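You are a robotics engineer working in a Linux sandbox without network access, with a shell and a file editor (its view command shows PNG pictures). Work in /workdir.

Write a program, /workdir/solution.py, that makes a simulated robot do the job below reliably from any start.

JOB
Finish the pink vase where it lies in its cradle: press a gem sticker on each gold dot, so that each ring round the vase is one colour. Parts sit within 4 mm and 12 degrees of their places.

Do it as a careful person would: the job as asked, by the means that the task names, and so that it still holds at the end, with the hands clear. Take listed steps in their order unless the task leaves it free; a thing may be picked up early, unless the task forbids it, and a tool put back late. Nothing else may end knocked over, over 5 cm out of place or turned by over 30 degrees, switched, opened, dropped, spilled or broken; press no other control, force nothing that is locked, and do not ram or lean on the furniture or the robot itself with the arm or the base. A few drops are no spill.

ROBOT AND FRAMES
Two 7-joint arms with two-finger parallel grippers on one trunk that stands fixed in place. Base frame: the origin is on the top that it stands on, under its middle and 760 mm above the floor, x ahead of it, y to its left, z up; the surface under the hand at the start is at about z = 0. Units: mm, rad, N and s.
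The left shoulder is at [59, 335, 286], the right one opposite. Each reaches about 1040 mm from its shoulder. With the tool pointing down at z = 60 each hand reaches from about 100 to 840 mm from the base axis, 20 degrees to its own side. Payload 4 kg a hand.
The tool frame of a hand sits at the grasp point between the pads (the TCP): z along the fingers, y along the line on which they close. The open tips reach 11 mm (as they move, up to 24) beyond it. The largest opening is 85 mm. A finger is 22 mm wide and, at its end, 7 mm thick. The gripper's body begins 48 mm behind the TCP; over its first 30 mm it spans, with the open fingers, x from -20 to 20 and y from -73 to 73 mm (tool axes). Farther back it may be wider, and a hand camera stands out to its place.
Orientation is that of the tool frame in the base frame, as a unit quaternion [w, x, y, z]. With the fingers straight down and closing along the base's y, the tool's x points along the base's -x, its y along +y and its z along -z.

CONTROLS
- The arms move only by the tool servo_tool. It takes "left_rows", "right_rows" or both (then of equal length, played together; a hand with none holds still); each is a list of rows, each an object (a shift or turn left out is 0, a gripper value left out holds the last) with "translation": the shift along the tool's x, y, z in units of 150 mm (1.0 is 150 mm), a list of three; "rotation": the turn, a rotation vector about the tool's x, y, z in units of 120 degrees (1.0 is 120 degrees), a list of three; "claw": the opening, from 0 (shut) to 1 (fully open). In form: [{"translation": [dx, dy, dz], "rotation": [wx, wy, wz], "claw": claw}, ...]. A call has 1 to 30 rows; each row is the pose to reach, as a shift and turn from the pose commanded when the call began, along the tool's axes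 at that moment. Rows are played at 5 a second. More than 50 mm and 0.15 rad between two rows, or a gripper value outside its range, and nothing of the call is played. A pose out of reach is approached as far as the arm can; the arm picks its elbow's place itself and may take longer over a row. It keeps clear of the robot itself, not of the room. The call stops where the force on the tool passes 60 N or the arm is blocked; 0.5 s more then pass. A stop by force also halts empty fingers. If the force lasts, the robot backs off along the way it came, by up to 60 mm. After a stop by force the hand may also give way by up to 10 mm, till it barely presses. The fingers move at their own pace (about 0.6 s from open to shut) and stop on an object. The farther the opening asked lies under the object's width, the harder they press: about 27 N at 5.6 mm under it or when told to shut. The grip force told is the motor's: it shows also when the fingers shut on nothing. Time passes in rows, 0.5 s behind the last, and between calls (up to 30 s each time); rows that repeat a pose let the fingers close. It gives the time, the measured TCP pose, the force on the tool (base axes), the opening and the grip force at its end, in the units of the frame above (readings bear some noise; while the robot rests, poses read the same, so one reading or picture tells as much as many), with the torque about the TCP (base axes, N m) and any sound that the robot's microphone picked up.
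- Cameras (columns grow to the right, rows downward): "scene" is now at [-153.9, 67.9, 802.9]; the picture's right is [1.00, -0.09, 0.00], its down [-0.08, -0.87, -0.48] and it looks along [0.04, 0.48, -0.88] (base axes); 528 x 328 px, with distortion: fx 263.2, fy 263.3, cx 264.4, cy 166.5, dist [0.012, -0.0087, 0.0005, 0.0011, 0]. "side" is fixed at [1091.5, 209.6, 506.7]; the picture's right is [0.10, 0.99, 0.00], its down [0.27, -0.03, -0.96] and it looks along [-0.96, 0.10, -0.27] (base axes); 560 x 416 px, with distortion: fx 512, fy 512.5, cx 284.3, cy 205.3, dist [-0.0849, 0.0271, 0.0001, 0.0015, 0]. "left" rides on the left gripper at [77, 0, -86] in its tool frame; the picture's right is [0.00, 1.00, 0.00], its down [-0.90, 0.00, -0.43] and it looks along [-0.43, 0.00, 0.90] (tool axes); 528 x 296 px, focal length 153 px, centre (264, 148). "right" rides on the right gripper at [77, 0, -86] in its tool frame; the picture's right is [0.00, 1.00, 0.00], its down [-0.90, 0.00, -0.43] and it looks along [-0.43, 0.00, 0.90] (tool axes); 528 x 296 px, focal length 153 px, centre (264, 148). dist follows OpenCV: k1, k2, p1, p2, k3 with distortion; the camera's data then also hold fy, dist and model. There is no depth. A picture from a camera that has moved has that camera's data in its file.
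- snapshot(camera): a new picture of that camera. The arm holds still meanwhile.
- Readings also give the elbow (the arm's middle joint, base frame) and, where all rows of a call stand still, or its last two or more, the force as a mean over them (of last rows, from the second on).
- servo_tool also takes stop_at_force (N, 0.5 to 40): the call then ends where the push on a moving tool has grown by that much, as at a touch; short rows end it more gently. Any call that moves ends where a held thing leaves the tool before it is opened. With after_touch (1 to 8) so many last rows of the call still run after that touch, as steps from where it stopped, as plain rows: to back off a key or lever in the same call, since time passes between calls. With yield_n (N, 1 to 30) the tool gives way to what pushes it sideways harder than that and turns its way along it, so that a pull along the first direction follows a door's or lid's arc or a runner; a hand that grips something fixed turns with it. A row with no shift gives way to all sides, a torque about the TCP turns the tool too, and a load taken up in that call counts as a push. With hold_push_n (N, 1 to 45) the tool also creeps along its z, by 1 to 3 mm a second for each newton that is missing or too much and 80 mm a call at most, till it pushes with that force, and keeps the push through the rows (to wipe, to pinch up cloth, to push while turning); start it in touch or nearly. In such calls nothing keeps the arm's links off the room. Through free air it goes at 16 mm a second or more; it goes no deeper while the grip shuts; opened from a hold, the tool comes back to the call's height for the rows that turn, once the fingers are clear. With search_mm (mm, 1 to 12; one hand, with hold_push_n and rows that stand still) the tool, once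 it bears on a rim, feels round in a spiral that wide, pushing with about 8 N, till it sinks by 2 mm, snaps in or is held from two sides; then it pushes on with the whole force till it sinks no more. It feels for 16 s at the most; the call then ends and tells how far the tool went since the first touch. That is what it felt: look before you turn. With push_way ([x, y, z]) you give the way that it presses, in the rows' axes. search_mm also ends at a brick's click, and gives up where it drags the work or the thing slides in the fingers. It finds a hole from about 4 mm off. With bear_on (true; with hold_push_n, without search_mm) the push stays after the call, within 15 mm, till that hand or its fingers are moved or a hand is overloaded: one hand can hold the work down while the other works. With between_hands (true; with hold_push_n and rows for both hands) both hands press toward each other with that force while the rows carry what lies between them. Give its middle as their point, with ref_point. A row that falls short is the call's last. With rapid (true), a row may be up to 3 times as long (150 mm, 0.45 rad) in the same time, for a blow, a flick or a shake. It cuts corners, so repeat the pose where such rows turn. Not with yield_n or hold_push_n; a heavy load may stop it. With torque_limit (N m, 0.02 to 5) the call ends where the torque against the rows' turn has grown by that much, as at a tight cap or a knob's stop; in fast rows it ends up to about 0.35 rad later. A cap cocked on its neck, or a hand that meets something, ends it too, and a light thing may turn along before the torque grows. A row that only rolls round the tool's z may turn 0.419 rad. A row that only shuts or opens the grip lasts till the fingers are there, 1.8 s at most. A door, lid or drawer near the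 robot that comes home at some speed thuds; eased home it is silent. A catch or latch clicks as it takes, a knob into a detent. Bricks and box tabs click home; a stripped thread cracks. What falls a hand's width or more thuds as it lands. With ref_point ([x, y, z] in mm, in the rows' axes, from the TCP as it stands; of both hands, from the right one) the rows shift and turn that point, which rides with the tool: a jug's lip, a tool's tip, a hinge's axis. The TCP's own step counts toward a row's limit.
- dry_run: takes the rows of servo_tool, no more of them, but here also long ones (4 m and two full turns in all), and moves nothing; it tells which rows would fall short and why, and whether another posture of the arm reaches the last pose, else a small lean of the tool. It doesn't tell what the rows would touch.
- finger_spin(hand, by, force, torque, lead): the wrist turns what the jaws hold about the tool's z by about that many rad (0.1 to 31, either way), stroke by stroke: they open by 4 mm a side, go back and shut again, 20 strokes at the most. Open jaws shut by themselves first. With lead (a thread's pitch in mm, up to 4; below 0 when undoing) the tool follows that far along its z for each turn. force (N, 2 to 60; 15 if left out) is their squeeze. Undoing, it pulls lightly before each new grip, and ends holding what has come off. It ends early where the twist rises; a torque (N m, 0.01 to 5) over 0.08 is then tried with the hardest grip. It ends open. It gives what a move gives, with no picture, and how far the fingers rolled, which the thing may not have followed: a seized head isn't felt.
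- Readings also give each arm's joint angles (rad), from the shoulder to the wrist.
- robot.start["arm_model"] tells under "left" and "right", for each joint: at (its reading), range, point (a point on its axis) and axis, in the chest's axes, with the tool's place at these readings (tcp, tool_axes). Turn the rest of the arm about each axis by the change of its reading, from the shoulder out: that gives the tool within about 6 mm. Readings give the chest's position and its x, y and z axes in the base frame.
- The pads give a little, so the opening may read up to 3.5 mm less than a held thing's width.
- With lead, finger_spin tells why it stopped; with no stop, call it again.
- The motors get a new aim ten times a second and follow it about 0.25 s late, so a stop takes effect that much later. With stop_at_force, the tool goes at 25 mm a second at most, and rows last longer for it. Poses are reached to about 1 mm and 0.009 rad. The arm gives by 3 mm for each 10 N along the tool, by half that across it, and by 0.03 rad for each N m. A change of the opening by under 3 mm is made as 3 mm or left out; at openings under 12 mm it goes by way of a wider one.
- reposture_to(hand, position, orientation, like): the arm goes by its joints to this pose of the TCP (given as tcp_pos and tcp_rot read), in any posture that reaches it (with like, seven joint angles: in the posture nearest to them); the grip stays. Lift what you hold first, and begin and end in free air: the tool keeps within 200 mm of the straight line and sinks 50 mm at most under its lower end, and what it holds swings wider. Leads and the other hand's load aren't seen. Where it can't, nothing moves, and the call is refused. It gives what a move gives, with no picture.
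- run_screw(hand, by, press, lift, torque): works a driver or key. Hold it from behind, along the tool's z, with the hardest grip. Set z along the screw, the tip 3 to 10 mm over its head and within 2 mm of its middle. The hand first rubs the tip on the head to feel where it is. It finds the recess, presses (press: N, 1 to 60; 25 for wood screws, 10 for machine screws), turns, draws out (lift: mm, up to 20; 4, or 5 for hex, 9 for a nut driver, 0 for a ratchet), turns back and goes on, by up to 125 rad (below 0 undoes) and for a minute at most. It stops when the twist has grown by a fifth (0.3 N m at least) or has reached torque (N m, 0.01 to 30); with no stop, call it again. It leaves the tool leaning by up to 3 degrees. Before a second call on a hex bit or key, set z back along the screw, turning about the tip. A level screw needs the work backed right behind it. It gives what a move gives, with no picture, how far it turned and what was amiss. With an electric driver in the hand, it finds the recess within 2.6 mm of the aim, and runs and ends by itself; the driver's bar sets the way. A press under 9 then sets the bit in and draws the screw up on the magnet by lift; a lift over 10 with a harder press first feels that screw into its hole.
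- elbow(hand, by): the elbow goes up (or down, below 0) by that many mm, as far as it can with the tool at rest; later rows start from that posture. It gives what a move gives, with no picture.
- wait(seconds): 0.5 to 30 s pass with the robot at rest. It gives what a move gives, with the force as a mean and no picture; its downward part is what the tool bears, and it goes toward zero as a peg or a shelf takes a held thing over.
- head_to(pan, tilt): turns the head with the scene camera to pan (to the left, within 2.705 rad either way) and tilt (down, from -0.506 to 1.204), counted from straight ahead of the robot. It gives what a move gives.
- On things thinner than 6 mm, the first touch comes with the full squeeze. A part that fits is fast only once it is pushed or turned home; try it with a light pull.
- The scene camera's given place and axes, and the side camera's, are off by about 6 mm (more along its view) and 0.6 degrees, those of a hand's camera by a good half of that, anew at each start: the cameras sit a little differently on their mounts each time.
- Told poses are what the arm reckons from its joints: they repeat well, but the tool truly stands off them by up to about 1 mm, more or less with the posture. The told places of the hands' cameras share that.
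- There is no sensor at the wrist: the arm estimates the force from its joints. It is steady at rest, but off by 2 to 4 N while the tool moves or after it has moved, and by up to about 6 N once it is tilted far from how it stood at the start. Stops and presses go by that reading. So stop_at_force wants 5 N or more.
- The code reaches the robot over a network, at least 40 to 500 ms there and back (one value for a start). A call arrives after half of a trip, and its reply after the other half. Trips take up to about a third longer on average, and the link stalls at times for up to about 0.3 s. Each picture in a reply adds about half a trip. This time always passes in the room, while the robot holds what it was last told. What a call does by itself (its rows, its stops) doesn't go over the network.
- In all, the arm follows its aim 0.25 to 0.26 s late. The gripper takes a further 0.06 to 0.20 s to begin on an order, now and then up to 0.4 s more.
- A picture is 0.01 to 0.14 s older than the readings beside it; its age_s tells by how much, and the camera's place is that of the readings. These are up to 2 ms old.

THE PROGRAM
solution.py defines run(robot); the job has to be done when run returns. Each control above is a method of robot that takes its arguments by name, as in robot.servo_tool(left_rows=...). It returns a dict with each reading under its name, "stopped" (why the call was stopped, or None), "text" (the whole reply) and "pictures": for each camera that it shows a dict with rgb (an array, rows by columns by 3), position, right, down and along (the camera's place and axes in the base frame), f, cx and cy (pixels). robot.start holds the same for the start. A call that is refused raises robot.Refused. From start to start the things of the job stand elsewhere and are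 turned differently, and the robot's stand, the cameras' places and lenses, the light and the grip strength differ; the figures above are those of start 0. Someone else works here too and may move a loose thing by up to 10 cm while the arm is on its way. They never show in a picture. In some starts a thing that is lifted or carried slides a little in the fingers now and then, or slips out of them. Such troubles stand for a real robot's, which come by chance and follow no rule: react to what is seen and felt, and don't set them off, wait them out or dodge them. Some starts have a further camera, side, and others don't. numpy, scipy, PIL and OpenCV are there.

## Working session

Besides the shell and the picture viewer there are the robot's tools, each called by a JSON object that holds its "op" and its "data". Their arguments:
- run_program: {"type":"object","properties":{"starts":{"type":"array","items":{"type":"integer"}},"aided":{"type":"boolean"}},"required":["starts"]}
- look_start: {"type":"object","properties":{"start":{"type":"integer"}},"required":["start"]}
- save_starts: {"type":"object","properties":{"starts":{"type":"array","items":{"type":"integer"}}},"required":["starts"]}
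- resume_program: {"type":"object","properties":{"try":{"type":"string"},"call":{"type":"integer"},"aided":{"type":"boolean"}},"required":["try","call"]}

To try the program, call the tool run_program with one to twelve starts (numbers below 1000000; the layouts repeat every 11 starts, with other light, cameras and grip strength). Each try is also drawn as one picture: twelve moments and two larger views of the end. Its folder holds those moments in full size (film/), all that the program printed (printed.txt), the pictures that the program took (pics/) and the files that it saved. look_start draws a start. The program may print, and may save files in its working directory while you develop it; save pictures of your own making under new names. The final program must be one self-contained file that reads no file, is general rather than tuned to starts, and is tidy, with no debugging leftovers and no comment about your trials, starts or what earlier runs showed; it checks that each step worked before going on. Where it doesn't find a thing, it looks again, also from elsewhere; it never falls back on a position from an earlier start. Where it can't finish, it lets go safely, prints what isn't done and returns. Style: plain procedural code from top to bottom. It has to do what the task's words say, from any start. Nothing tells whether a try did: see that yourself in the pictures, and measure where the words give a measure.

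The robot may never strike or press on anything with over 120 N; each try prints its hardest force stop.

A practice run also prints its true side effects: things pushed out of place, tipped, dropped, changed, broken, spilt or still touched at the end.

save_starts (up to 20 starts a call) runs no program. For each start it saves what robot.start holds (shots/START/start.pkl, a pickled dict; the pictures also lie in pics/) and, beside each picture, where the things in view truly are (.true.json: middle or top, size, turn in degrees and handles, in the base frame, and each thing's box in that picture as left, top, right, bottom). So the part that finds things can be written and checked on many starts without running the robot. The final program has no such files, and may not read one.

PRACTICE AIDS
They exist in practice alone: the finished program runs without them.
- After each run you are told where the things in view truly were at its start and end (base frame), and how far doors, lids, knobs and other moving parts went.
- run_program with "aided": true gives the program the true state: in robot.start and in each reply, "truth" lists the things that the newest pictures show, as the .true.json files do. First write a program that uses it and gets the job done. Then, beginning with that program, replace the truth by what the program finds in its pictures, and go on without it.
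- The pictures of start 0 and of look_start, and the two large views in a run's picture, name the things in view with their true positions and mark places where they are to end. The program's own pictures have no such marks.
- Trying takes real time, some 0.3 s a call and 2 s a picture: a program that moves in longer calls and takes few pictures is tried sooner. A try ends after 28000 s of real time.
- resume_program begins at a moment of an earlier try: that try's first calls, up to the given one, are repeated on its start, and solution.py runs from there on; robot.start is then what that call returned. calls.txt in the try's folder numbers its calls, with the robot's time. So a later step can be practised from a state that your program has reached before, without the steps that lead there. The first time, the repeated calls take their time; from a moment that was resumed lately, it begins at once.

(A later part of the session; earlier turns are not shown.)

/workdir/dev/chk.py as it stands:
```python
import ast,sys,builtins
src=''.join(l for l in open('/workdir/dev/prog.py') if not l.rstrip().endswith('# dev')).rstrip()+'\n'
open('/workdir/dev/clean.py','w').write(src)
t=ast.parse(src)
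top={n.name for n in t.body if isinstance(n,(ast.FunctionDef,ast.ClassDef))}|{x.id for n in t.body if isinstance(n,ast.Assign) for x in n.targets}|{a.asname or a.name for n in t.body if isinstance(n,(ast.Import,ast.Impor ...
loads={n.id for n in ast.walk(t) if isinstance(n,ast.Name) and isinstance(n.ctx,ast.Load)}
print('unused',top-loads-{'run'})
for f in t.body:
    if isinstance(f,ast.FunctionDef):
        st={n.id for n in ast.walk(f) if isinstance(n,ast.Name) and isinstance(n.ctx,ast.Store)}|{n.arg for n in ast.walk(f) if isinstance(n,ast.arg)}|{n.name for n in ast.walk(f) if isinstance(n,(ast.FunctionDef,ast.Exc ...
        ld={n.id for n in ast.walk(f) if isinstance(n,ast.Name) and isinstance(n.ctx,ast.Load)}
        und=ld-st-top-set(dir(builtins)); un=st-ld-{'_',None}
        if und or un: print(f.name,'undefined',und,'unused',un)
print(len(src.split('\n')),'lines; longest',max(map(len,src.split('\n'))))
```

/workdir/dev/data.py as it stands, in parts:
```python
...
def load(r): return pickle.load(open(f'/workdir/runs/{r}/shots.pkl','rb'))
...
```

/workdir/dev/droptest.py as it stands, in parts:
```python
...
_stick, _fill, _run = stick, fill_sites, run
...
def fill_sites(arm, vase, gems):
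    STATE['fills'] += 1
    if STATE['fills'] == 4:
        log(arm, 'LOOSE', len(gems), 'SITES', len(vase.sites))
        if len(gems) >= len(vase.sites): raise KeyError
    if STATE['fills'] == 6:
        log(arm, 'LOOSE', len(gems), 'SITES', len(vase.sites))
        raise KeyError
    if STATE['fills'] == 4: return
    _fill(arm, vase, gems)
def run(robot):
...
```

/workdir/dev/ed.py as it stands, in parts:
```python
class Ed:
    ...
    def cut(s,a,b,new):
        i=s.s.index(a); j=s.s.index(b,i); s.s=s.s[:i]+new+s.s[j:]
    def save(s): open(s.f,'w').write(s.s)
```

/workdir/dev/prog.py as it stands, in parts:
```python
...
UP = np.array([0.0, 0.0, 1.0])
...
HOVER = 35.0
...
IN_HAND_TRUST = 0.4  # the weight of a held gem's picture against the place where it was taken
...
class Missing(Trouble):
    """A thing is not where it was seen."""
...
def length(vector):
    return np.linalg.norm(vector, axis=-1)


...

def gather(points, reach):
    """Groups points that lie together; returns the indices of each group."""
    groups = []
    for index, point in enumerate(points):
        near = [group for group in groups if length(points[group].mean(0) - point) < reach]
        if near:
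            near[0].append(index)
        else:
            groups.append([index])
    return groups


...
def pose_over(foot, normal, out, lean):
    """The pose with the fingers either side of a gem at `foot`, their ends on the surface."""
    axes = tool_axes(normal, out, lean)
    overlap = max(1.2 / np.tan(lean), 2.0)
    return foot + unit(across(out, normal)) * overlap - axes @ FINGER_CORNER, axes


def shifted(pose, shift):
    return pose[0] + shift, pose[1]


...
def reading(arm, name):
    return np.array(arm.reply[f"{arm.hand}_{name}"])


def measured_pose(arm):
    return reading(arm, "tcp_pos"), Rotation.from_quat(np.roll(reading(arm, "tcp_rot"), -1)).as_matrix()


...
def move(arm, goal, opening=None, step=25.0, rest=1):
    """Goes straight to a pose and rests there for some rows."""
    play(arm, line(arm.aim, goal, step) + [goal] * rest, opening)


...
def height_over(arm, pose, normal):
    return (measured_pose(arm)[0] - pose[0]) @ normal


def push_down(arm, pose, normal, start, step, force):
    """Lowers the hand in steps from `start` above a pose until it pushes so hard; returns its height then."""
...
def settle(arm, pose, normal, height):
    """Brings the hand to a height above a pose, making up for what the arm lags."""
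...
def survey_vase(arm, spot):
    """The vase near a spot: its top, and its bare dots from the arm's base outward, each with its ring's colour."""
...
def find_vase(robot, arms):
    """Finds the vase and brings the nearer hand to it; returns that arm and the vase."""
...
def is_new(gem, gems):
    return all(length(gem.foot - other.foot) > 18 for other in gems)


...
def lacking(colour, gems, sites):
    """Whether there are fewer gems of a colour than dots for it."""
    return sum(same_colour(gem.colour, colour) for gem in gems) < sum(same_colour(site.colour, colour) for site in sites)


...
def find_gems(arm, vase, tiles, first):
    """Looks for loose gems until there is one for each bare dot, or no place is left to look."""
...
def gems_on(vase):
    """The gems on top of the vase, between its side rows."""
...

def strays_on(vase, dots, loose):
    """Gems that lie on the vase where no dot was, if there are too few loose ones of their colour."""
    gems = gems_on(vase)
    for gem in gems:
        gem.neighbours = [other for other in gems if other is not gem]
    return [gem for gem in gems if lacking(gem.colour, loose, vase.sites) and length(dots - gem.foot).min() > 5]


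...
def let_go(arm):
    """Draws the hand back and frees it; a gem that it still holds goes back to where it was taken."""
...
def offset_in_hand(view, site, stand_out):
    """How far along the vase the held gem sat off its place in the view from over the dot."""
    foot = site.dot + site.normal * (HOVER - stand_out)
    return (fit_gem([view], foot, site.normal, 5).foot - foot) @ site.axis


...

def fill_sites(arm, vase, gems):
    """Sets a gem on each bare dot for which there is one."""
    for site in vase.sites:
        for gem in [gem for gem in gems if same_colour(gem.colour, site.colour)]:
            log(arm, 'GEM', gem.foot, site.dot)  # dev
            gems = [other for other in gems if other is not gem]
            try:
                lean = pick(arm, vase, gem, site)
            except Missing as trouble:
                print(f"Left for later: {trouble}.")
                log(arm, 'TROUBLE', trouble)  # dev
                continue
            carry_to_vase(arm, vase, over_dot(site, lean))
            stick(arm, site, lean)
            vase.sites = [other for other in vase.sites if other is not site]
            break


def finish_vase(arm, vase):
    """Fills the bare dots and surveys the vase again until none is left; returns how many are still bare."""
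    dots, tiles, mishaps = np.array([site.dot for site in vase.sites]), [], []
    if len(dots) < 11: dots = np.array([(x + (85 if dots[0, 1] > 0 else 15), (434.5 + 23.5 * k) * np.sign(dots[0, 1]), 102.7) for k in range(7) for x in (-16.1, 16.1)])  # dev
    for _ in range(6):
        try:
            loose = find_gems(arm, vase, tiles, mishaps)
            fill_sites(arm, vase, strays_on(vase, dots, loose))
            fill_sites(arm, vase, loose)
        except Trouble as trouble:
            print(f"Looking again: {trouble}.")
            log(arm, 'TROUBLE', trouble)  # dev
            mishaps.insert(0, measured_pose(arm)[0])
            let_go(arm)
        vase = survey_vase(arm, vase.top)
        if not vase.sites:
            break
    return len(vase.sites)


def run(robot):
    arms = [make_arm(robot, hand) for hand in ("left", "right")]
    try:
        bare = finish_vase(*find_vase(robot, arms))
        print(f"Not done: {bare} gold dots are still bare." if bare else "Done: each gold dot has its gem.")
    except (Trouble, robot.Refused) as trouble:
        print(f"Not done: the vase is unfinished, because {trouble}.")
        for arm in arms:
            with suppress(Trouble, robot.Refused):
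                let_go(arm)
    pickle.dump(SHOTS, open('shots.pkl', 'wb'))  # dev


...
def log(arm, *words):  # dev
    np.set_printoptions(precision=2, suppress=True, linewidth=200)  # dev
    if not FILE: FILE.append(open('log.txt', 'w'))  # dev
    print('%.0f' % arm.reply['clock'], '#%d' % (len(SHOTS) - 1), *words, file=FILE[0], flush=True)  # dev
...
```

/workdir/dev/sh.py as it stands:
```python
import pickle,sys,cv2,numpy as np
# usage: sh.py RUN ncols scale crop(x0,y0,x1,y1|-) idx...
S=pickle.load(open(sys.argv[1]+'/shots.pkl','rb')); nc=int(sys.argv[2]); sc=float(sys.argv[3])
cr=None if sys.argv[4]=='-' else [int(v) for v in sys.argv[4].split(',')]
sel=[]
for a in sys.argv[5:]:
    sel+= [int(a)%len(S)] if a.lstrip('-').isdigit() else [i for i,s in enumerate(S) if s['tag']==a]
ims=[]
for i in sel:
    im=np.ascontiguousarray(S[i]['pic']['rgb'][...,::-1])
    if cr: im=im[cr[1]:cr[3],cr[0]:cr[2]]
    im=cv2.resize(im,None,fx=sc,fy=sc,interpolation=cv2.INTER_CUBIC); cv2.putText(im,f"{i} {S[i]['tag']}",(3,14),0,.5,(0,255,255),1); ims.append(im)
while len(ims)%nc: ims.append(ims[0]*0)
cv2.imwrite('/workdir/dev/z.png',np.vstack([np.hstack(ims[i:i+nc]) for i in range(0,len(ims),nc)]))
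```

```bash
cd /workdir/dev; python sh.py ../runs/037_start166 2 1.5 - 3 5 33 35 >/dev/null; python - <<'E'
import pickle
s=pickle.load(open('../runs/037_start166/shots.pkl','rb'))
print([(i,x['tag']) for i,x in enumerate(s)][:50])
E
```

```text
[(0, 'look_at'), (1, 'look_at'), (2, 'look_at'), (3, 'look_at'), (4, 'look_at'), (5, 'look_at'), (6, 'look_at'), (7, 'look_at'), (8, 'look_at'), (9, 'look_at'), (10, 'look_at'), (11, 'look_at'), (12, 'look_at'), (13, 'look_at'), (14, 'hover_over_gem'), (15, 'hover_over_dot'), (16, 'stick'), (17, 'stick'), (18, 'hover_over_gem'), (19, 'hover_over_dot'), (20, 'stick'), (21, 'stick'), (22, 'hover_over_gem'), (23, 'hover_over_dot'), (24, 'stick'), (25, 'stick'), (26, 'hover_over_gem'), (27, 'hover_over_dot'), (28, 'stick'), (29, 'stick'), (30, 'hover_over_gem'), (31, 'look_at'), (32, 'look_at'), (33, 'look_at'), (34, 'look_at'), (35, 'look_at'), (36, 'look_at'), (37, 'look_at'), (38, 'look_at'), (39, 'look_at'), (40, 'look_at'), (41, 'look_at'), (42, 'look_at'), (43, 'look_at'), (44, 'look_at'), (45, 'look_at'), (46, 'look_at'), (47, 'look_at')]
```

```bash
cd /workdir/dev; python sh.py ../runs/037_start166 2 2.5 130,60,400,260 3 5 34 36; grep "site\|LOOSE" ../runs/037_start166/log.txt
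```

```text
54 #7 site [  -1.13 -434.14  103.01] [-0.37 -0.    0.93] 42.1 [0.57 0.82]
54 #7 site [  -1.14 -457.92  102.95] [-0.38 -0.    0.93] 42.1 [-0.74  0.67]
54 #7 site [  -1.16 -481.56  102.77] [-0.38 -0.    0.92] 42.0 [-0.84 -0.54]
54 #7 site [  -1.19 -505.36  102.71] [-0.38 -0.    0.92] 41.9 [0. 0.]
54 #7 site [  31.23 -505.42  102.92] [0.39 0.   0.92] 42.3 [0. 0.]
54 #7 site [  -1.34 -528.93  102.4 ] [-0.39 -0.    0.92] 41.8 [-0.84 -0.54]
54 #7 site [  31.31 -529.06  102.56] [0.39 0.   0.92] 41.9 [-0.84 -0.54]
54 #7 site [  -1.23 -552.89  102.73] [-0.39 -0.    0.92] 42.0 [-0.78  0.63]
54 #7 site [  31.31 -552.85  102.67] [0.39 0.   0.92] 42.0 [-0.78  0.63]
54 #7 site [  -1.22 -576.67  102.72] [-0.39 -0.    0.92] 42.1 [0.56 0.83]
54 #7 site [  31.26 -576.61  102.6 ] [0.39 0.   0.92] 41.9 [0.56 0.83]
436 #38 site [  -1.28 -529.13  102.46] [-0.39 -0.    0.92] 41.7 [-0.85 -0.53]
436 #38 site [  31.42 -529.17  102.54] [0.39 0.   0.92] 41.8 [-0.85 -0.53]
436 #38 site [  -1.18 -553.06  102.83] [-0.39 -0.    0.92] 42.0 [-0.78  0.63]
436 #38 site [  31.38 -553.    102.72] [0.39 0.   0.92] 42.0 [-0.78  0.63]
436 #38 site [  31.24 -575.97  103.11] [0.38 0.   0.92] 42.3 [0.56 0.83]
436 #38 site [  -1.15 -576.12  103.2 ] [-0.38 -0.    0.92] 42.3 [0.56 0.83]
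498 #47 LOOSE 6 SITES 6
```

View /workdir/dev/z.png

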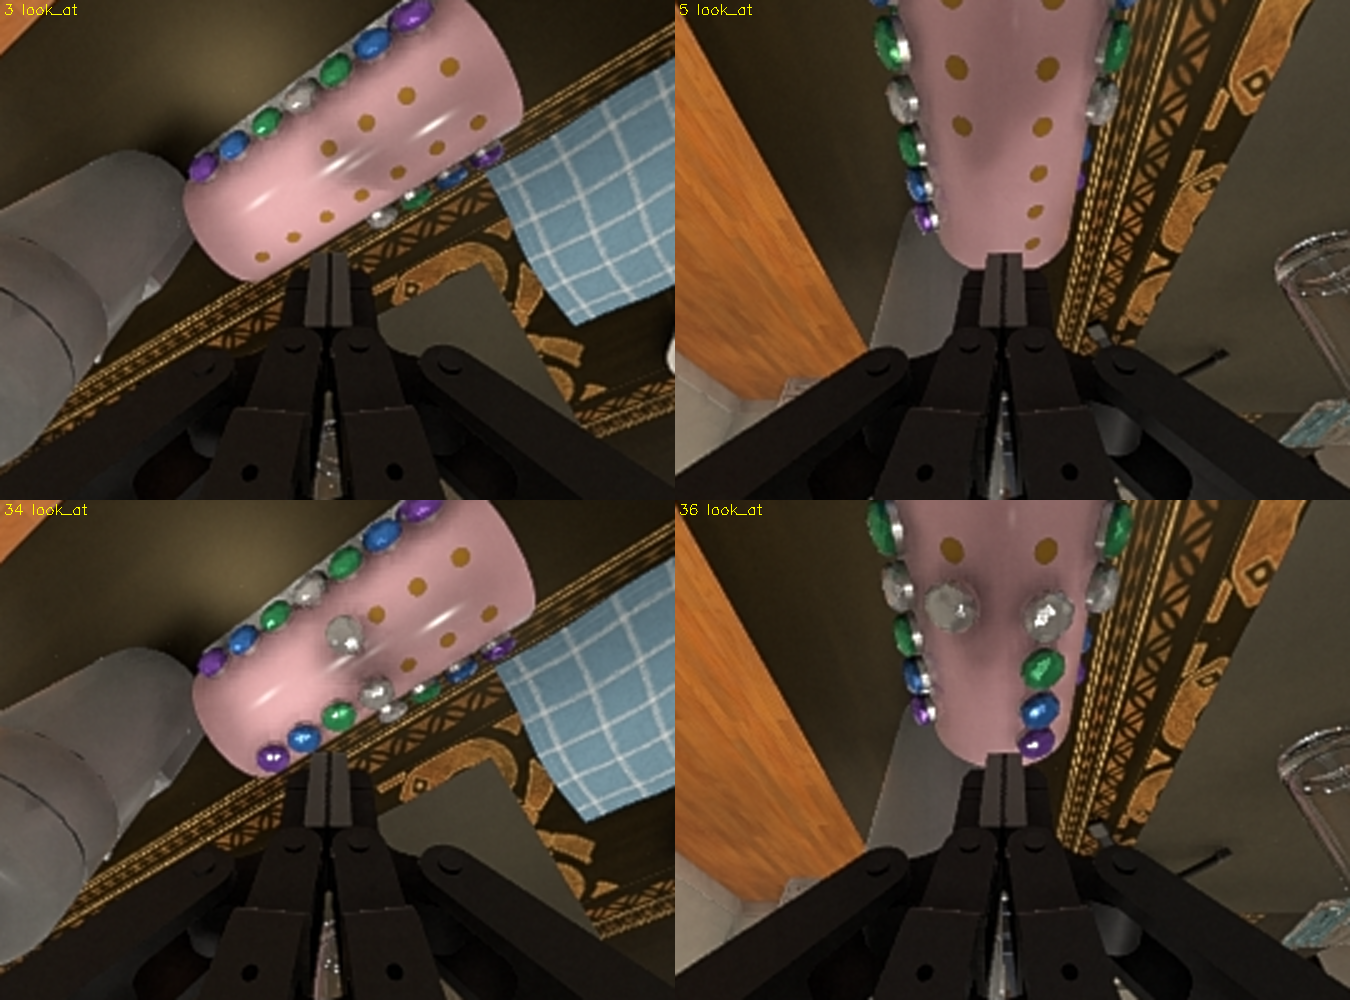

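```bash
cd /workdir/dev; cp prog.py prog_v6.py; cat ed.py; python - <<'E'
s=open('prog.py').read()
def rep(a,b):
    global s
    assert s.count(a)==1,(s.count(a),a)
    s=s.replace(a,b)
rep('''def strays_on(vase, dots, loose):
    """Gems that lie on the vase where no dot was, if there are too few loose ones of their colour."""
    gems = gems_on(vase)
    for gem in gems:
        gem.neighbours = [other for other in gems if other is not gem]
    return [gem for gem in gems if lacking(gem.colour, loose, vase.sites) and length(dots - gem.foot).min() > 5]
''','''def strays_on(vase, settled, loose):
    """Gems that lie on the vase off the settled places, if there are too few loose ones of their colour."""
    gems = gems_on(vase)
    for gem in gems:
        gem.neighbours = [other for other in gems if other is not gem]
    return [gem for gem in gems if lacking(gem.colour, loose, vase.sites) and not any_within(settled, gem.foot, 5)]
''')
rep('''def gather(points, reach):''','''def any_within(points, point, reach):
    return any(length(other - point) < reach for other in points)


def gather(points, reach):''')
rep('''    return all(length(gem.foot - other.foot) > 18 for other in gems)''','''    return not any_within([other.foot for other in gems], gem.foot, 18)''')
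rep('''def fill_sites(arm, vase, gems):
    """Sets a gem on each bare dot for which there is one."""''','''def fill_sites(arm, vase, gems, settled):
    """Sets a gem on each open dot for which there is one, and adds its place to the settled ones."""''')
rep('''            vase.sites = [other for other in vase.sites if other is not site]
            break
''','''            vase.sites = [other for other in vase.sites if other is not site]
            settled.append(site.dot)
            break


def survey_again(arm, before):
    """The vase as it is now; a dot that was left open stays so if a fallen gem hides it."""
    vase = survey_vase(arm, before.top)
    bare, gems = [site.dot for site in vase.sites], [gem.foot for gem in gems_on(vase)]
    hidden = [site for site in before.sites if any_within(gems, site.dot, 18) and not any_within(bare, site.dot, 5)]
    log(arm, 'hidden', [site.dot for site in hidden], 'gems on', len(gems))  # dev
    vase.sites = sorted(vase.sites + hidden, key=lambda site: site.dot @ vase.axis)
    return vase
''')
i=s.index('def finish_vase'); j=s.index('def run(robot)')
s=s[:i]+'''def finish_vase(arm, vase):
    """Fills the dots and surveys the vase again until none is open; returns how many still are."""
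    settled, tiles, mishaps = [gem.foot for gem in gems_on(vase)], [], []
    log(arm, 'settled at first', settled)  # dev
    for _ in range(6):
        try:
            loose = find_gems(arm, vase, tiles, mishaps)
            fill_sites(arm, vase, strays_on(vase, settled, loose), settled)
            fill_sites(arm, vase, loose, settled)
        except Trouble as trouble:
            print(f"Looking again: {trouble}.")
            log(arm, 'TROUBLE', trouble)  # dev
            mishaps.insert(0, measured_pose(arm)[0])
            let_go(arm)
        vase = survey_again(arm, vase)
        if not vase.sites:
            break
    return len(vase.sites)


'''+s[j:]
rep('''        bare = finish_vase(*find_vase(robot, arms))
        print(f"Not done: {bare} gold dots are still bare." if bare else "Done: each gold dot has its gem.")''','''        left = finish_vase(*find_vase(robot, arms))
        print(f"Not done: {left} of the gold dots still lack their gems." if left else "Done: each gold dot has its gem.")''')
open('prog.py','w').write(s)
h=open('droptest.py').read()
h=h.replace('def fill_sites(arm, vase, gems):','def fill_sites(arm, vase, gems, settled):').replace('_fill(arm, vase, gems)','_fill(arm, vase, gems, settled)')
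open('droptest.py','w').write(h)
E
python chk.py; awk 'length>128' clean.py; cat prog.py droptest.py > ../solution.py
```

```text
class Ed:
    def __init__(s,f='/workdir/dev/prog.py'): s.f=f; s.s=open(f).read()
    def rep(s,a,b):
        assert s.s.count(a)==1,(s.s.count(a),a)
        s.s=s.s.replace(a,b)
    def cut(s,a,b,new):
        i=s.s.index(a); j=s.s.index(b,i); s.s=s.s[:i]+new+s.s[j:]
    def save(s): open(s.f,'w').write(s.s)
unused set()
1124 lines; longest 128
```

{"op": "run_program", "data": {"starts": [166,167,168,171,172,174], "aided": true}}

```text
start 166: the program ran to its end; ended at 625 s after 318 calls; force stops 0; side effects: none; picture: runs/038_start166/film.png
truly, at the start (base frame, mm): gem sticker middle [134.0, -706.0, 14.0], turned 85.0 degrees; gem sticker middle [62.0, -189.0, 14.0], turned 124.0 degrees; gem sticker middle [130.0, -756.0, 14.0], turned 85.0 degrees; gem sticker middle [34.0, -147.0, 14.0], turned 124.0 degrees; gem sticker middle [40.0, -698.0, 14.0], turned 85.0 degrees; gem sticker middle [22.0, -215.0, 14.0], turned 124.0 degrees; gem sticker middle [36.0, -748.0, 14.0], turned 85.0 degrees; gem sticker middle [101.0, -163.0, 14.0], turned 124.0 degrees; gem sticker middle [73.0, -121.0, 14.0], turned 124.0 degrees; gem sticker middle [83.0, -752.0, 14.0], turned 85.0 degrees; gem sticker middle [87.0, -702.0, 14.0], turned 85.0 degrees
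truly, at the end (base frame, mm): gem sticker middle [-3.0, -435.0, 108.0], turned 76.0 degrees; gem sticker middle [-3.0, -457.0, 108.0], turned -22.0 degrees; gem sticker middle [130.0, -756.0, 14.0], turned 85.0 degrees; gem sticker middle [34.0, -504.0, 108.0], turned 101.0 degrees; gem sticker middle [40.0, -698.0, 14.0], turned 85.0 degrees; gem sticker middle [22.0, -215.0, 14.0], turned 124.0 degrees; gem sticker middle [36.0, -748.0, 14.0], turned 85.0 degrees; gem sticker middle [101.0, -162.0, 14.0], turned 124.0 degrees; gem sticker middle [73.0, -121.0, 14.0], turned 124.0 degrees; gem sticker middle [-4.0, -482.0, 108.0], turned 76.0 degrees; gem sticker middle [-3.0, -506.0, 108.0], turned 77.0 degrees; pink vase middle [15.0, -505.0, 60.0], turned 90.0 degrees; marbled cradle middle [15.0, -505.0, 22.0], turned 90.0 degrees; sticker tile middle [85.0, -727.0, 5.0], turned 85.0 degrees; polishing cloth middle [-177.0, -683.0, 1.0], its own corners [[-71.0, -780.0, 1.0], [-79.0, -583.0, 1.0], [-277.0, -590.0, 1.0], [-269.0, -787.0, 1.0]], 100% lying open; sticker tile middle [48.0, -168.0, 5.0], turned 124.0 degrees
truly, parts that move: tripod leg turns from 0 (shut) to 62 (open) degrees: -0 at the start, -0 to -0 on the way, -0 at the end; tripod leg turns from 0 (shut) to 62 (open) degrees: -0 at the start, -0 to -0 on the way, -0 at the end; tripod leg turns from 0 (shut) to 62 (open) degrees: -0 at the start, -0 to -0 on the way, -0 at the end; tripod leg turns from 0 (shut) to 62 (open) degrees: -0 at the start, -0 to -0 on the way, -0 at the end
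Looking again: let go.

start 167: the program ran to its end; ended at 816 s after 447 calls; force stops 0; side effects: blush vase is still touched; picture: runs/038_start167/film.png
truly, at the start (base frame, mm): gem sticker middle [-9.0, 710.0, 14.0], turned -88.0 degrees; gem sticker middle [79.0, 197.0, 14.0], turned -85.0 degrees; gem sticker middle [-11.0, 760.0, 14.0], turned -88.0 degrees; gem sticker middle [83.0, 147.0, 14.0], turned -85.0 degrees; gem sticker middle [85.0, 714.0, 14.0], turned -88.0 degrees; gem sticker middle [125.0, 201.0, 14.0], turned -85.0 degrees; gem sticker middle [83.0, 763.0, 14.0], turned -88.0 degrees; gem sticker middle [32.0, 193.0, 14.0], turned -85.0 degrees; gem sticker middle [36.0, 144.0, 14.0], turned -85.0 degrees; gem sticker middle [36.0, 762.0, 14.0], turned -88.0 degrees; gem sticker middle [38.0, 712.0, 14.0], turned -88.0 degrees; table tripod middle [264.0, 84.0, 67.0], turned 8.0 degrees; tripod leg middle [336.0, 94.0, 26.0], turned to -0.0 degrees (shut 0.0, open 62.0); medium vase middle [429.0, 388.0, 96.0], turned -90.0 degrees; tripod leg middle [237.0, 18.0, 26.0], turned to -0.0 degrees (shut 0.0, open 62.0); tall vase middle [394.0, 297.0, 113.0], turned -90.0 degrees
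truly, at the end (base frame, mm): gem sticker middle [-9.0, 710.0, 14.0], turned -88.0 degrees; gem sticker middle [79.0, 197.0, 14.0], turned -85.0 degrees; gem sticker middle [103.0, 483.0, 108.0], turned -105.0 degrees; gem sticker middle [67.0, 511.0, 108.0], turned 60.0 degrees; gem sticker middle [85.0, 713.0, 14.0], turned -88.0 degrees; gem sticker middle [103.0, 457.0, 108.0], turned 76.0 degrees; gem sticker middle [83.0, 763.0, 14.0], turned -88.0 degrees; gem sticker middle [103.0, 433.0, 108.0], turned 149.0 degrees; gem sticker middle [36.0, 143.0, 14.0], turned -85.0 degrees; gem sticker middle [36.0, 762.0, 14.0], turned -88.0 degrees; gem sticker middle [103.0, 506.0, 108.0], turned -96.0 degrees; pink vase middle [85.0, 505.0, 60.0], turned -90.0 degrees; marbled cradle middle [85.0, 505.0, 22.0], turned -90.0 degrees; sticker tile middle [37.0, 737.0, 5.0], turned -88.0 degrees; polishing cloth middle [278.0, 683.0, 1.0], its own corners [[171.0, 780.0, 1.0], [179.0, 582.0, 1.0], [378.0, 590.0, 1.0], [370.0, 787.0, 1.0]], 100% lying open; sticker tile middle [81.0, 172.0, 5.0], turned -85.0 degrees
truly, parts that move: tripod leg turns from 0 (shut) to 62 (open) degrees: -0 at the start, -0 to -0 on the way, -0 at the end; tripod leg turns from 0 (shut) to 62 (open) degrees: -0 at the start, -0 to -0 on the way, -0 at the end; loaded glue stick slides from 0 (shut) to 95 (open) mm: 0 at the start, 0 to 0 on the way, 0 at the end; wire stand turns from 0 (shut) to 100 (open) degrees: -0 at the start, -0 to -0 on the way, -0 at the end; tripod leg turns from 0 (shut) to 62 (open) degrees: -0 at the start, -0 to -0 on the way, -0 at the end; tripod leg turns from 0 (shut) to 62 (open) degrees: -0 at the start, -0 to -0 on the way, -0 at the end
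Looking again: let go.
Left for later: no surface was felt.
Left for later: no surface was felt.

start 168: the program ran to its end; ended at 562 s after 255 calls; force stops 0; side effects: none; picture: runs/038_start168/film.png
truly, at the start (base frame, mm): gem sticker middle [33.0, 725.0, 14.0], turned -99.0 degrees; gem sticker middle [48.0, 189.0, 14.0], turned -53.0 degrees; gem sticker middle [41.0, 774.0, 14.0], turned -99.0 degrees; gem sticker middle [78.0, 149.0, 14.0], turned -53.0 degrees; gem sticker middle [126.0, 710.0, 14.0], turned -99.0 degrees; gem sticker middle [85.0, 217.0, 14.0], turned -53.0 degrees; gem sticker middle [134.0, 759.0, 14.0], turned -99.0 degrees; gem sticker middle [10.0, 160.0, 14.0], turned -53.0 degrees; gem sticker middle [40.0, 120.0, 14.0], turned -53.0 degrees; gem sticker middle [88.0, 767.0, 14.0], turned -99.0 degrees; gem sticker middle [80.0, 717.0, 14.0], turned -99.0 degrees; table tripod middle [264.0, 84.0, 67.0], turned 8.0 degrees; tripod leg middle [336.0, 94.0, 26.0], turned to -0.0 degrees (shut 0.0, open 62.0); tripod leg middle [237.0, 18.0, 26.0], turned to -0.0 degrees (shut 0.0, open 62.0); tall vase middle [394.0, 297.0, 113.0], turned -90.0 degrees; tripod leg middle [221.0, 141.0, 26.0], turned to -0.0 degrees (shut 0.0, open 62.0)
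truly, at the end (base frame, mm): gem sticker middle [33.0, 725.0, 14.0], turned -99.0 degrees; gem sticker middle [48.0, 189.0, 14.0], turned -53.0 degrees; gem sticker middle [41.0, 774.0, 14.0], turned -99.0 degrees; gem sticker middle [78.0, 149.0, 14.0], turned -53.0 degrees; gem sticker middle [126.0, 710.0, 14.0], turned -99.0 degrees; gem sticker middle [85.0, 217.0, 14.0], turned -53.0 degrees; gem sticker middle [180.0, 442.0, 10.0], turned -93.0 degrees; gem sticker middle [10.0, 160.0, 14.0], turned -53.0 degrees; gem sticker middle [40.0, 120.0, 14.0], turned -53.0 degrees; gem sticker middle [87.0, 767.0, 14.0], turned -99.0 degrees; gem sticker middle [79.0, 717.0, 14.0], turned -99.0 degrees; pink vase middle [85.0, 505.0, 60.0], turned -90.0 degrees; marbled cradle middle [85.0, 505.0, 22.0], turned -90.0 degrees; polishing cloth middle [278.0, 683.0, 1.0], its own corners [[171.0, 780.0, 1.0], [179.0, 582.0, 1.0], [378.0, 590.0, 1.0], [370.0, 787.0, 1.0]], 100% lying open; medium vase middle [429.0, 388.0, 96.0], turned -90.0 degrees; tall vase middle [394.0, 297.0, 113.0], turned -90.0 degrees
truly, parts that move: tripod leg turns from 0 (shut) to 62 (open) degrees: -0 at the start, -0 to -0 on the way, -0 at the end; tripod leg turns from 0 (shut) to 62 (open) degrees: -0 at the start, -0 to -0 on the way, -0 at the end; tripod leg turns from 0 (shut) to 62 (open) degrees: -0 at the start, -0 to -0 on the way, -0 at the end; tripod leg turns from 0 (shut) to 62 (open) degrees: -0 at the start, -0 to -0 on the way, -0 at the end
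Looking again: let go.

start 171: the program ran to its end; ended at 635 s after 333 calls; force stops 0; side effects: blush vase is still touched; picture: runs/038_start171/film.png
truly, at the start (base frame, mm): gem sticker middle [20.0, 706.0, 14.0], turned -94.0 degrees; gem sticker middle [96.0, 220.0, 14.0], turned -102.0 degrees; gem sticker middle [23.0, 756.0, 14.0], turned -94.0 degrees; gem sticker middle [85.0, 171.0, 14.0], turned -102.0 degrees; gem sticker middle [113.0, 700.0, 14.0], turned -94.0 degrees; gem sticker middle [142.0, 210.0, 14.0], turned -102.0 degrees; gem sticker middle [117.0, 750.0, 14.0], turned -94.0 degrees; gem sticker middle [50.0, 230.0, 14.0], turned -102.0 degrees; gem sticker middle [39.0, 181.0, 14.0], turned -102.0 degrees; gem sticker middle [70.0, 753.0, 14.0], turned -94.0 degrees; gem sticker middle [66.0, 703.0, 14.0], turned -94.0 degrees; table tripod middle [264.0, 84.0, 67.0], turned 8.0 degrees; tripod leg middle [336.0, 94.0, 26.0], turned to -0.0 degrees (shut 0.0, open 62.0); tripod leg middle [237.0, 18.0, 26.0], turned to -0.0 degrees (shut 0.0, open 62.0); tripod leg middle [221.0, 141.0, 26.0], turned to -0.0 degrees (shut 0.0, open 62.0); medium vase middle [429.0, 388.0, 96.0], turned -90.0 degrees
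truly, at the end (base frame, mm): gem sticker middle [20.0, 706.0, 14.0], turned -94.0 degrees; gem sticker middle [96.0, 220.0, 14.0], turned -102.0 degrees; gem sticker middle [92.0, 488.0, 111.0], turned -103.0 degrees; gem sticker middle [85.0, 171.0, 14.0], turned -102.0 degrees; gem sticker middle [113.0, 700.0, 14.0], turned -94.0 degrees; gem sticker middle [142.0, 210.0, 14.0], turned -102.0 degrees; gem sticker middle [117.0, 750.0, 14.0], turned -94.0 degrees; gem sticker middle [103.0, 433.0, 108.0], turned 46.0 degrees; gem sticker middle [103.0, 457.0, 108.0], turned 142.0 degrees; gem sticker middle [70.0, 753.0, 14.0], turned -94.0 degrees; gem sticker middle [67.0, 703.0, 14.0], turned -94.0 degrees; pink vase middle [85.0, 505.0, 60.0], turned -90.0 degrees; marbled cradle middle [85.0, 505.0, 22.0], turned -90.0 degrees; sticker tile middle [68.0, 728.0, 5.0], turned -94.0 degrees; polishing cloth middle [278.0, 683.0, 1.0], its own corners [[171.0, 780.0, 1.0], [179.0, 582.0, 1.0], [378.0, 590.0, 1.0], [370.0, 787.0, 1.0]], 100% lying open; sticker tile middle [90.0, 196.0, 5.0], turned -102.0 degrees
truly, parts that move: tripod leg turns from 0 (shut) to 62 (open) degrees: -0 at the start, -0 to -0 on the way, -0 at the end; tripod leg turns from 0 (shut) to 62 (open) degrees: -0 at the start, -0 to -0 on the way, -0 at the end; tripod leg turns from 0 (shut) to 62 (open) degrees: -0 at the start, -0 to -0 on the way, -0 at the end; tripod leg turns from 0 (shut) to 62 (open) degrees: -0 at the start, -0 to -0 on the way, -0 at the end
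Looking again: let go.
Left for later: no surface was felt.
Left for later: no surface was felt.

start 172: the program ran to its end; ended at 439 s after 219 calls; force stops 0; side effects: none; picture: runs/038_start172/film.png
truly, at the start (base frame, mm): gem sticker middle [29.0, 708.0, 14.0], turned -96.0 degrees; gem sticker middle [46.0, 238.0, 14.0], turned -87.0 degrees; gem sticker middle [35.0, 757.0, 14.0], turned -96.0 degrees; gem sticker middle [48.0, 188.0, 14.0], turned -87.0 degrees; gem sticker middle [123.0, 697.0, 14.0], turned -96.0 degrees; gem sticker middle [93.0, 240.0, 14.0], turned -87.0 degrees; gem sticker middle [128.0, 747.0, 14.0], turned -96.0 degrees; gem sticker middle [-1.0, 235.0, 14.0], turned -87.0 degrees; gem sticker middle [1.0, 185.0, 14.0], turned -87.0 degrees; gem sticker middle [82.0, 752.0, 14.0], turned -96.0 degrees; gem sticker middle [76.0, 703.0, 14.0], turned -96.0 degrees; table tripod middle [264.0, 84.0, 67.0], turned 8.0 degrees; medium vase middle [429.0, 388.0, 96.0], turned -90.0 degrees; tripod leg middle [336.0, 94.0, 26.0], turned to -0.0 degrees (shut 0.0, open 62.0); gem dish middle [455.0, 700.0, 12.0], turned -90.0 degrees; tripod leg middle [237.0, 18.0, 26.0], turned to -0.0 degrees (shut 0.0, open 62.0)
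truly, at the end (base frame, mm): gem sticker middle [104.0, 434.0, 108.0], turned -103.0 degrees; gem sticker middle [46.0, 238.0, 14.0], turned -87.0 degrees; gem sticker middle [35.0, 757.0, 14.0], turned -96.0 degrees; gem sticker middle [48.0, 188.0, 14.0], turned -87.0 degrees; gem sticker middle [255.0, 457.0, 6.0], turned -144.0 degrees; gem sticker middle [103.0, 457.0, 108.0], turned 76.0 degrees; gem sticker middle [128.0, 747.0, 14.0], turned -96.0 degrees; gem sticker middle [-1.0, 235.0, 14.0], turned -87.0 degrees; gem sticker middle [1.0, 185.0, 14.0], turned -87.0 degrees; gem sticker middle [82.0, 752.0, 14.0], turned -96.0 degrees; gem sticker middle [76.0, 703.0, 14.0], turned -96.0 degrees; pink vase middle [85.0, 505.0, 60.0], turned -90.0 degrees; marbled cradle middle [85.0, 505.0, 22.0], turned -90.0 degrees; medium vase middle [429.0, 388.0, 96.0], turned -90.0 degrees; polishing cloth middle [278.0, 683.0, 1.0], its own corners [[171.0, 780.0, 1.0], [179.0, 582.0, 1.0], [378.0, 590.0, 1.0], [370.0, 787.0, 1.0]], 100% lying open; tall vase middle [394.0, 297.0, 113.0], turned -90.0 degrees
truly, parts that move: tripod leg turns from 0 (shut) to 62 (open) degrees: -0 at the start, -0 to -0 on the way, -0 at the end; tripod leg turns from 0 (shut) to 62 (open) degrees: -0 at the start, -0 to -0 on the way, -0 at the end; loaded glue stick slides from 0 (shut) to 95 (open) mm: 0 at the start, 0 to 0 on the way, 0 at the end; tripod leg turns from 0 (shut) to 62 (open) degrees: -0 at the start, -0 to -0 on the way, -0 at the end; tripod leg turns from 0 (shut) to 62 (open) degrees: -0 at the start, -0 to -0 on the way, -0 at the end; outlet switch turns from -12 (shut) to 12 (open) degrees: 12 at the start, 12 to 12 on the way, 12 at the end
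Looking again: let go.

start 174: the program ran to its end; ended at 419 s after 192 calls; force stops 0; side effects: none; picture: runs/038_start174/film.png
truly, at the start (base frame, mm): gem sticker middle [123.0, -721.0, 14.0], turned 90.0 degrees; gem sticker middle [67.0, -196.0, 14.0], turned 61.0 degrees; gem sticker middle [124.0, -771.0, 14.0], turned 90.0 degrees; gem sticker middle [92.0, -153.0, 14.0], turned 61.0 degrees; gem sticker middle [29.0, -721.0, 14.0], turned 90.0 degrees; gem sticker middle [26.0, -173.0, 14.0], turned 61.0 degrees; gem sticker middle [30.0, -771.0, 14.0], turned 90.0 degrees; gem sticker middle [108.0, -219.0, 14.0], turned 61.0 degrees; gem sticker middle [133.0, -176.0, 14.0], turned 61.0 degrees; gem sticker middle [77.0, -771.0, 14.0], turned 90.0 degrees; gem sticker middle [76.0, -721.0, 14.0], turned 90.0 degrees
truly, at the end (base frame, mm): gem sticker middle [124.0, -721.0, 14.0], turned 90.0 degrees; gem sticker middle [67.0, -196.0, 14.0], turned 61.0 degrees; gem sticker middle [124.0, -771.0, 14.0], turned 90.0 degrees; gem sticker middle [92.0, -153.0, 14.0], turned 61.0 degrees; gem sticker middle [30.0, -721.0, 14.0], turned 90.0 degrees; gem sticker middle [26.0, -173.0, 14.0], turned 61.0 degrees; gem sticker middle [-3.0, -432.0, 108.0], turned 99.0 degrees; gem sticker middle [108.0, -219.0, 14.0], turned 61.0 degrees; gem sticker middle [133.0, -176.0, 14.0], turned 61.0 degrees; gem sticker middle [77.0, -771.0, 14.0], turned 90.0 degrees; gem sticker middle [77.0, -721.0, 14.0], turned 90.0 degrees; pink vase middle [15.0, -505.0, 60.0], turned 90.0 degrees; marbled cradle middle [15.0, -505.0, 22.0], turned 90.0 degrees; tall vase middle [-294.0, -298.0, 113.0], turned 90.0 degrees; sticker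 tile middle [80.0, -174.0, 5.0], turned 61.0 degrees; medium vase middle [-328.0, -388.0, 96.0], turned 90.0 degrees
truly, parts that move: tripod leg turns from 0 (shut) to 62 (open) degrees: -0 at the start, -0 to -0 on the way, -0 at the end; tripod leg turns from 0 (shut) to 62 (open) degrees: -0 at the start, -0 to -0 on the way, -0 at the end; tripod leg turns from 0 (shut) to 62 (open) degrees: -0 at the start, -0 to -0 on the way, -0 at the end
Looking again: let go.
```

```bash
cd /workdir; for s in 166 167 171 174; do echo == $s; awk '/DROP/{p=1} p' runs/038_start$s/log.txt | grep -v "travel\| site \| gem \|rough\|fine\|POSTURE\| spot " | cut -c1-230; done; grep "settled at" runs/038*/log.txt
```

```text
== 166
366 #30 DROP at [  28.26 -510.62  103.83] 4.223839891122256
374 #30 TROUBLE let go
424 #38 hidden [] gems on 5
562 #56 GEM [  46.46 -517.13   92.04] [  31.97 -505.13  102.29]
562 #56 stray [  46.46 -517.13   92.04] [ 0.74 -0.    0.67] 1.67 [-0.65 -0.26  0.72] 38.0
592 #57 push 11.0:11.1 -1.8 -0.7 -0.8 -1.2 -1.4 -1.4 -2.1 -1.2 -0.8 2.8 3.7 7.4 -1.0:1.3
598 #57 settle 2.8 3.1 0.3
599 #57 grip 19.2
601 #57 low to [  79. -519.  132.] [-1.4  0.2 -0.1  2.4  0.2  0.8 -1.9]
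605 #58 dot [-0.52  0.64  0.22]
616 #58 push 7.0:7.3 0.7 0.5 0.6 1.3 2.6 2.8 5.2 1.4:3.1
616 #58 held 0.2 prior 0.0
621 #59 released h 3.1 slide -0.3 true [ 0.21 -0.49  0.7 ]
625 #60 done 0.6 -0.6 1.40 true [ 0.21 -0.49  0.7 ]
625 #60 LOOSE 6 SITES 6
== 167
333 #33 DROP at [ 71.41 510.12 103.88] 4.155388324868957
340 #33 TROUBLE let go
378 #41 hidden [array([ 68.87, 505.15, 102.91])] gems on 5
546 #65 GEM [ 69.31 511.9  102.87] [ 68.87 505.15 102.91]
546 #65 stray [ 69.31 511.9  102.87] [-0.35  0.    0.94] 1.18 [0.01 1.   0.  ] 20.0
575 #66 TROUBLE no surface was felt
575 #66 LOOSE 6 SITES 7
614 #74 hidden [array([ 68.87, 505.15, 102.91])] gems on 5
785 #98 GEM [ 69.22 511.96 102.89] [ 68.87 505.15 102.91]
785 #98 stray [ 69.22 511.96 102.89] [-0.36  0.    0.93] 1.15 [0.01 1.   0.  ] 20.0
816 #99 TROUBLE no surface was felt
816 #99 LOOSE 6 SITES 7
== 171
210 #22 DROP at [ 91.51 487.47 105.85] 4.998875963383808
217 #22 TROUBLE let go
253 #30 hidden [array([101.12, 481.54, 103.15])] gems on 3
396 #51 GEM [ 91.09 487.45 105.75] [101.12 481.54 103.15]
396 #51 stray [ 91.09 487.45 105.75] [ 0.16 -0.    0.99] 2.86 [0.01 1.   0.  ] 20.0
428 #52 TROUBLE no surface was felt
428 #52 LOOSE 8 SITES 9
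463 #60 hidden [array([101.12, 481.54, 103.15])] gems on 3
604 #81 GEM [ 91.08 487.43 105.73] [101.12 481.54 103.15]
604 #81 stray [ 91.08 487.43 105.73] [ 0.17 -0.    0.99] 2.86 [0.01 1.   0.  ] 20.0
635 #82 TROUBLE no surface was felt
635 #82 LOOSE 8 SITES 9
== 174
138 #14 DROP at [   0.34 -443.16  101.65] 4.639373624438539
145 #14 TROUBLE let go
193 #22 hidden [array([  -0.34, -435.51,  101.36])] gems on 1
285 #31 TEXT ['right hand out of reach, approached as far as the arm can: row 27 (row 27: joint 1 at its end (1 is at the shoulder); short by 13.0 mm and 0.122 rad)']
356 #43 GEM [  -1.88 -441.69  100.61] [  -0.34 -435.51  101.36]
356 #43 stray [  -1.88 -441.69  100.61] [-0.4   0.    0.92] 2.87 [-0.01 -1.    0.  ] 20.0
389 #44 push 11.0:10.7 -0.1 -0.5 -0.4 -0.4 0.1 0.1 0.0 -0.0 0.0 0.9 0.4 -0.3 1.3 3.1 7.3 -4.0:-2.1
391 #44 settle -0.6 -0.6 -0.2
392 #44 grip 19.8
394 #44 low to [ -23. -443.  148.] [-2.4  0.3 -0.1  2.3 -0.   1.1  0.8]
396 #45 dot [ 0.35 -0.35  0.14]
410 #45 push 7.0:6.7 0.1 -0.0 0.4 0.1 0.1 -0.2 -0.2 -0.1 2.2 4.0 7.1 -1.8:0.7
410 #45 held 1.6 prior 0.0
416 #46 released h 0.7 slide 1.1 true [-0.36 -3.84  1.81]
419 #47 done 0.3 -1.2 2.76 true [-0.36 -3.84  1.81]
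419 #47 LOOSE 14 SITES 10
runs/038_start166/log.txt:55 #7 settled at first []
runs/038_start167/log.txt:46 #7 settled at first []
runs/038_start168/log.txt:42 #7 settled at first []
runs/038_start171/log.txt:45 #7 settled at first []
runs/038_start172/log.txt:49 #7 settled at first []
runs/038_start174/log.txt:53 #7 settled at first []
```

```bash
cd /workdir/dev; python - <<'E'
from ed import Ed
e=Ed()
e.cut('def push_down(','def settle(','''def push_down(arm, pose, normal, heights):
    """Lowers the hand through some heights above a pose until it feels a touch; returns its height then."""
    move(arm, shifted(pose, normal * heights[0]), step=12, rest=2)
    free = reading(arm, "contact_force") @ normal
    o = ['%.1f:%.1f' % (heights[0], height_over(arm, pose, normal))]  # dev
    for height in heights[1:]:
        move(arm, shifted(pose, normal * height))
        o.append('%.1f' % (reading(arm, "contact_force") @ normal - free))  # dev
        if reading(arm, "contact_force") @ normal - free > TOUCH:
            log(arm, 'push', *o, '%.1f:%.1f' % (height, height_over(arm, pose, normal)))  # dev
            return height_over(arm, pose, normal)
    log(arm, 'push', *o, 'none')  # dev
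    move(arm, shifted(pose, normal * HOVER), step=10)
    raise Missing("no surface was felt")


''')
e.rep('height = push_down(arm, pose, normal, start, 1.0, 4.0)','height = push_down(arm, pose, normal, np.arange(start, -12.5, -1.0))')
e.rep('push_down(arm, pose, UP, 7.0, 1.0, 4.0) + 0.5','push_down(arm, pose, UP, np.arange(7, -8.5, -1.0)) + 0.5')
e.rep('''        height = push_down(arm, pose_over(dot - site.axis * offset, normal, site.axis, lean), normal, 7.0, 0.8, 4.0)
''','''        pose = pose_over(dot - site.axis * offset, normal, site.axis, lean)
        height = push_down(arm, pose, normal, np.arange(7, -5.5, -0.8))
''')
e.rep('''            offset += IN_HAND_TRUST * (offset_in_hand(view, site, height) - offset)
        pose = pose_over(dot - site.axis * offset, normal, site.axis, lean)
''','''            offset += IN_HAND_TRUST * (offset_in_hand(view, site, height) - offset)
            pose = pose_over(dot - site.axis * offset, normal, site.axis, lean)
''')
e.rep('''LIGHT_SQUEEZE = 0.9''','''TOUCH = 4.0  # the push that counts as a touch (N)
LIGHT_SQUEEZE = 0.9''')
e.cut('def strays_on(','# ---------------------------------------------------------------- handling','''def strays_on(vase, settled):
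    """The gems that lie on the vase off the settled places, each with its neighbours."""
    gems = gems_on(vase)
    for gem in gems:
        gem.neighbours = [other for other in gems if other is not gem]
    return [gem for gem in gems if not any_within(settled, gem.foot, 10)]


''')
e.rep('''            loose = find_gems(arm, vase, tiles, mishaps)
            fill_sites(arm, vase, strays_on(vase, settled, loose), settled)
            fill_sites(arm, vase, loose, settled)
''','''            fill_sites(arm, vase, strays_on(vase, settled), settled)
            if vase.sites:
                fill_sites(arm, vase, find_gems(arm, vase, tiles, mishaps), settled)
''')
e.save()
E
python chk.py; ls *.py; sed -n 1,60p chk.py
```

```text
unused set()
1127 lines; longest 128
aided1.py
aided2.py
cam.py
cases.py
cases2.py
chk.py
clean.py
crop.py
data.py
droptest.py
e40.py
e41.py
e42.py
e43.py
e44.py
e45.py
ed.py
exp1.py
exp2.py
kin.py
lib.py
mont.py
motion.py
pm.py
prog.py
prog_v1.py
prog_v2.py
prog_v3.py
prog_v4.py
prog_v5.py
prog_v6.py
sh.py
t.py
t10.py
t11.py
t12.py
t13.py
t14.py
t15.py
t16.py
t17.py
t18.py
t19.py
t2.py
t20.py
t21.py
t22.py
t23.py
t24.py
t25.py
t26.py
t27.py
t28.py
t29.py
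t3.py
t30.py
t31.py
t32.py
t33.py
t34.py
t35.py
t36.py
t37.py
t38.py
t39.py
t4.py
t40.py
t41.py
t42.py
t43.py
t44.py
t45.py
t46.py
t47.py
t48.py
t49.py
t5.py
t50.py
t51.py
t52.py
t53.py
t54.py
t55.py
t56.py
t57.py
t58.py
t59.py
t6.py
t7.py
t8.py
t9.py
vision.py
z.py
import ast,sys,builtins
src=''.join(l for l in open('/workdir/dev/prog.py') if not l.rstrip().endswith('# dev')).rstrip()+'\n'
open('/workdir/dev/clean.py','w').write(src)
t=ast.parse(src)
top={n.name for n in t.body if isinstance(n,(ast.FunctionDef,ast.ClassDef))}|{x.id for n in t.body if isinstance(n,ast.Assign) for x in n.targets}|{a.asname or a.name for n in t.body if isinstance(n,(ast.Import,ast.ImportFrom)) for a in n.names}
loads={n.id for n in ast.walk(t) if isinstance(n,ast.Name) and isinstance(n.ctx,ast.Load)}
print('unused',top-loads-{'run'})
for f in t.body:
    if isinstance(f,ast.FunctionDef):
        st={n.id for n in ast.walk(f) if isinstance(n,ast.Name) and isinstance(n.ctx,ast.Store)}|{n.arg for n in ast.walk(f) if isinstance(n,ast.arg)}|{n.name for n in ast.walk(f) if isinstance(n,(ast.FunctionDef,ast.ExceptHandler)) and n is not f}
        ld={n.id for n in ast.walk(f) if isinstance(n,ast.Name) and isinstance(n.ctx,ast.Load)}
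        und=ld-st-top-set(dir(builtins)); un=st-ld-{'_',None}
        if und or un: print(f.name,'undefined',und,'unused',un)
print(len(src.split('\n')),'lines; longest',max(map(len,src.split('\n'))))
```

```bash
cd /workdir/dev; grep -l gems_on t*.py; cat t58.py | head -50; nproc
```

```text
t55.py
t57.py
import pickle,numpy as np,prog as P,cv2
np.set_printoptions(precision=2,suppress=True,linewidth=220)
D=pickle.load(open('final_surveys.pkl','rb'))
R=[];M=[]
for d,i,v,T in D:
    if i==76: continue
    sg=np.sign(v.top[1]); x0=85 if sg>0 else 15
    side=np.array([(x0+x,(434.5+23.5*k)*sg,64+47.35*np.cos(np.radians(67.5))) for k in range(7) for x in (-43.7,43.7)])
    A=np.vstack([T,side])
    normals=[P.turn(v.axis,a)@P.UP for a in np.radians(np.arange(-75,76,15))]
    rough=[P.fit_on_vase(v,v.top+v.axis*al+(n-P.UP)*42,7.5,1.5) for al in np.arange(-78,79,12) for n in normals]
    G=[]
    for g in sorted(rough,key=lambda g:-g.score):
        if g.score>0.3 and P.is_new(g,G): G.append(P.fit_on_vase(v,g.foot,3,.5))
    C=np.array([g.foot+g.normal*5.35 for g in G])
    for g,c in zip(G,C):
        R.append((P.length(A-c).min(),g.score,np.degrees(np.arccos(g.normal[2])),P.is_white(g.colour)))
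    M.append([P.length(C-s).min() for s in side][::int(1)])
R=np.array(R,float);M=np.array(M)
for nm,m in (('true side',(R[:,0]<6)&(R[:,2]>58)),('true top',(R[:,0]<6)&(R[:,2]<=58)),('false side',(R[:,0]>=6)&(R[:,2]>58)),('false top',(R[:,0]>=6)&(R[:,2]<=58))):
    print(nm,m.sum(),np.percentile(R[m,1],[0,2,10,25,50,75,90,98,100]))
print((M>6).mean(0).reshape(7,2).T); print(np.median(M,0).reshape(7,2).T)
2
```

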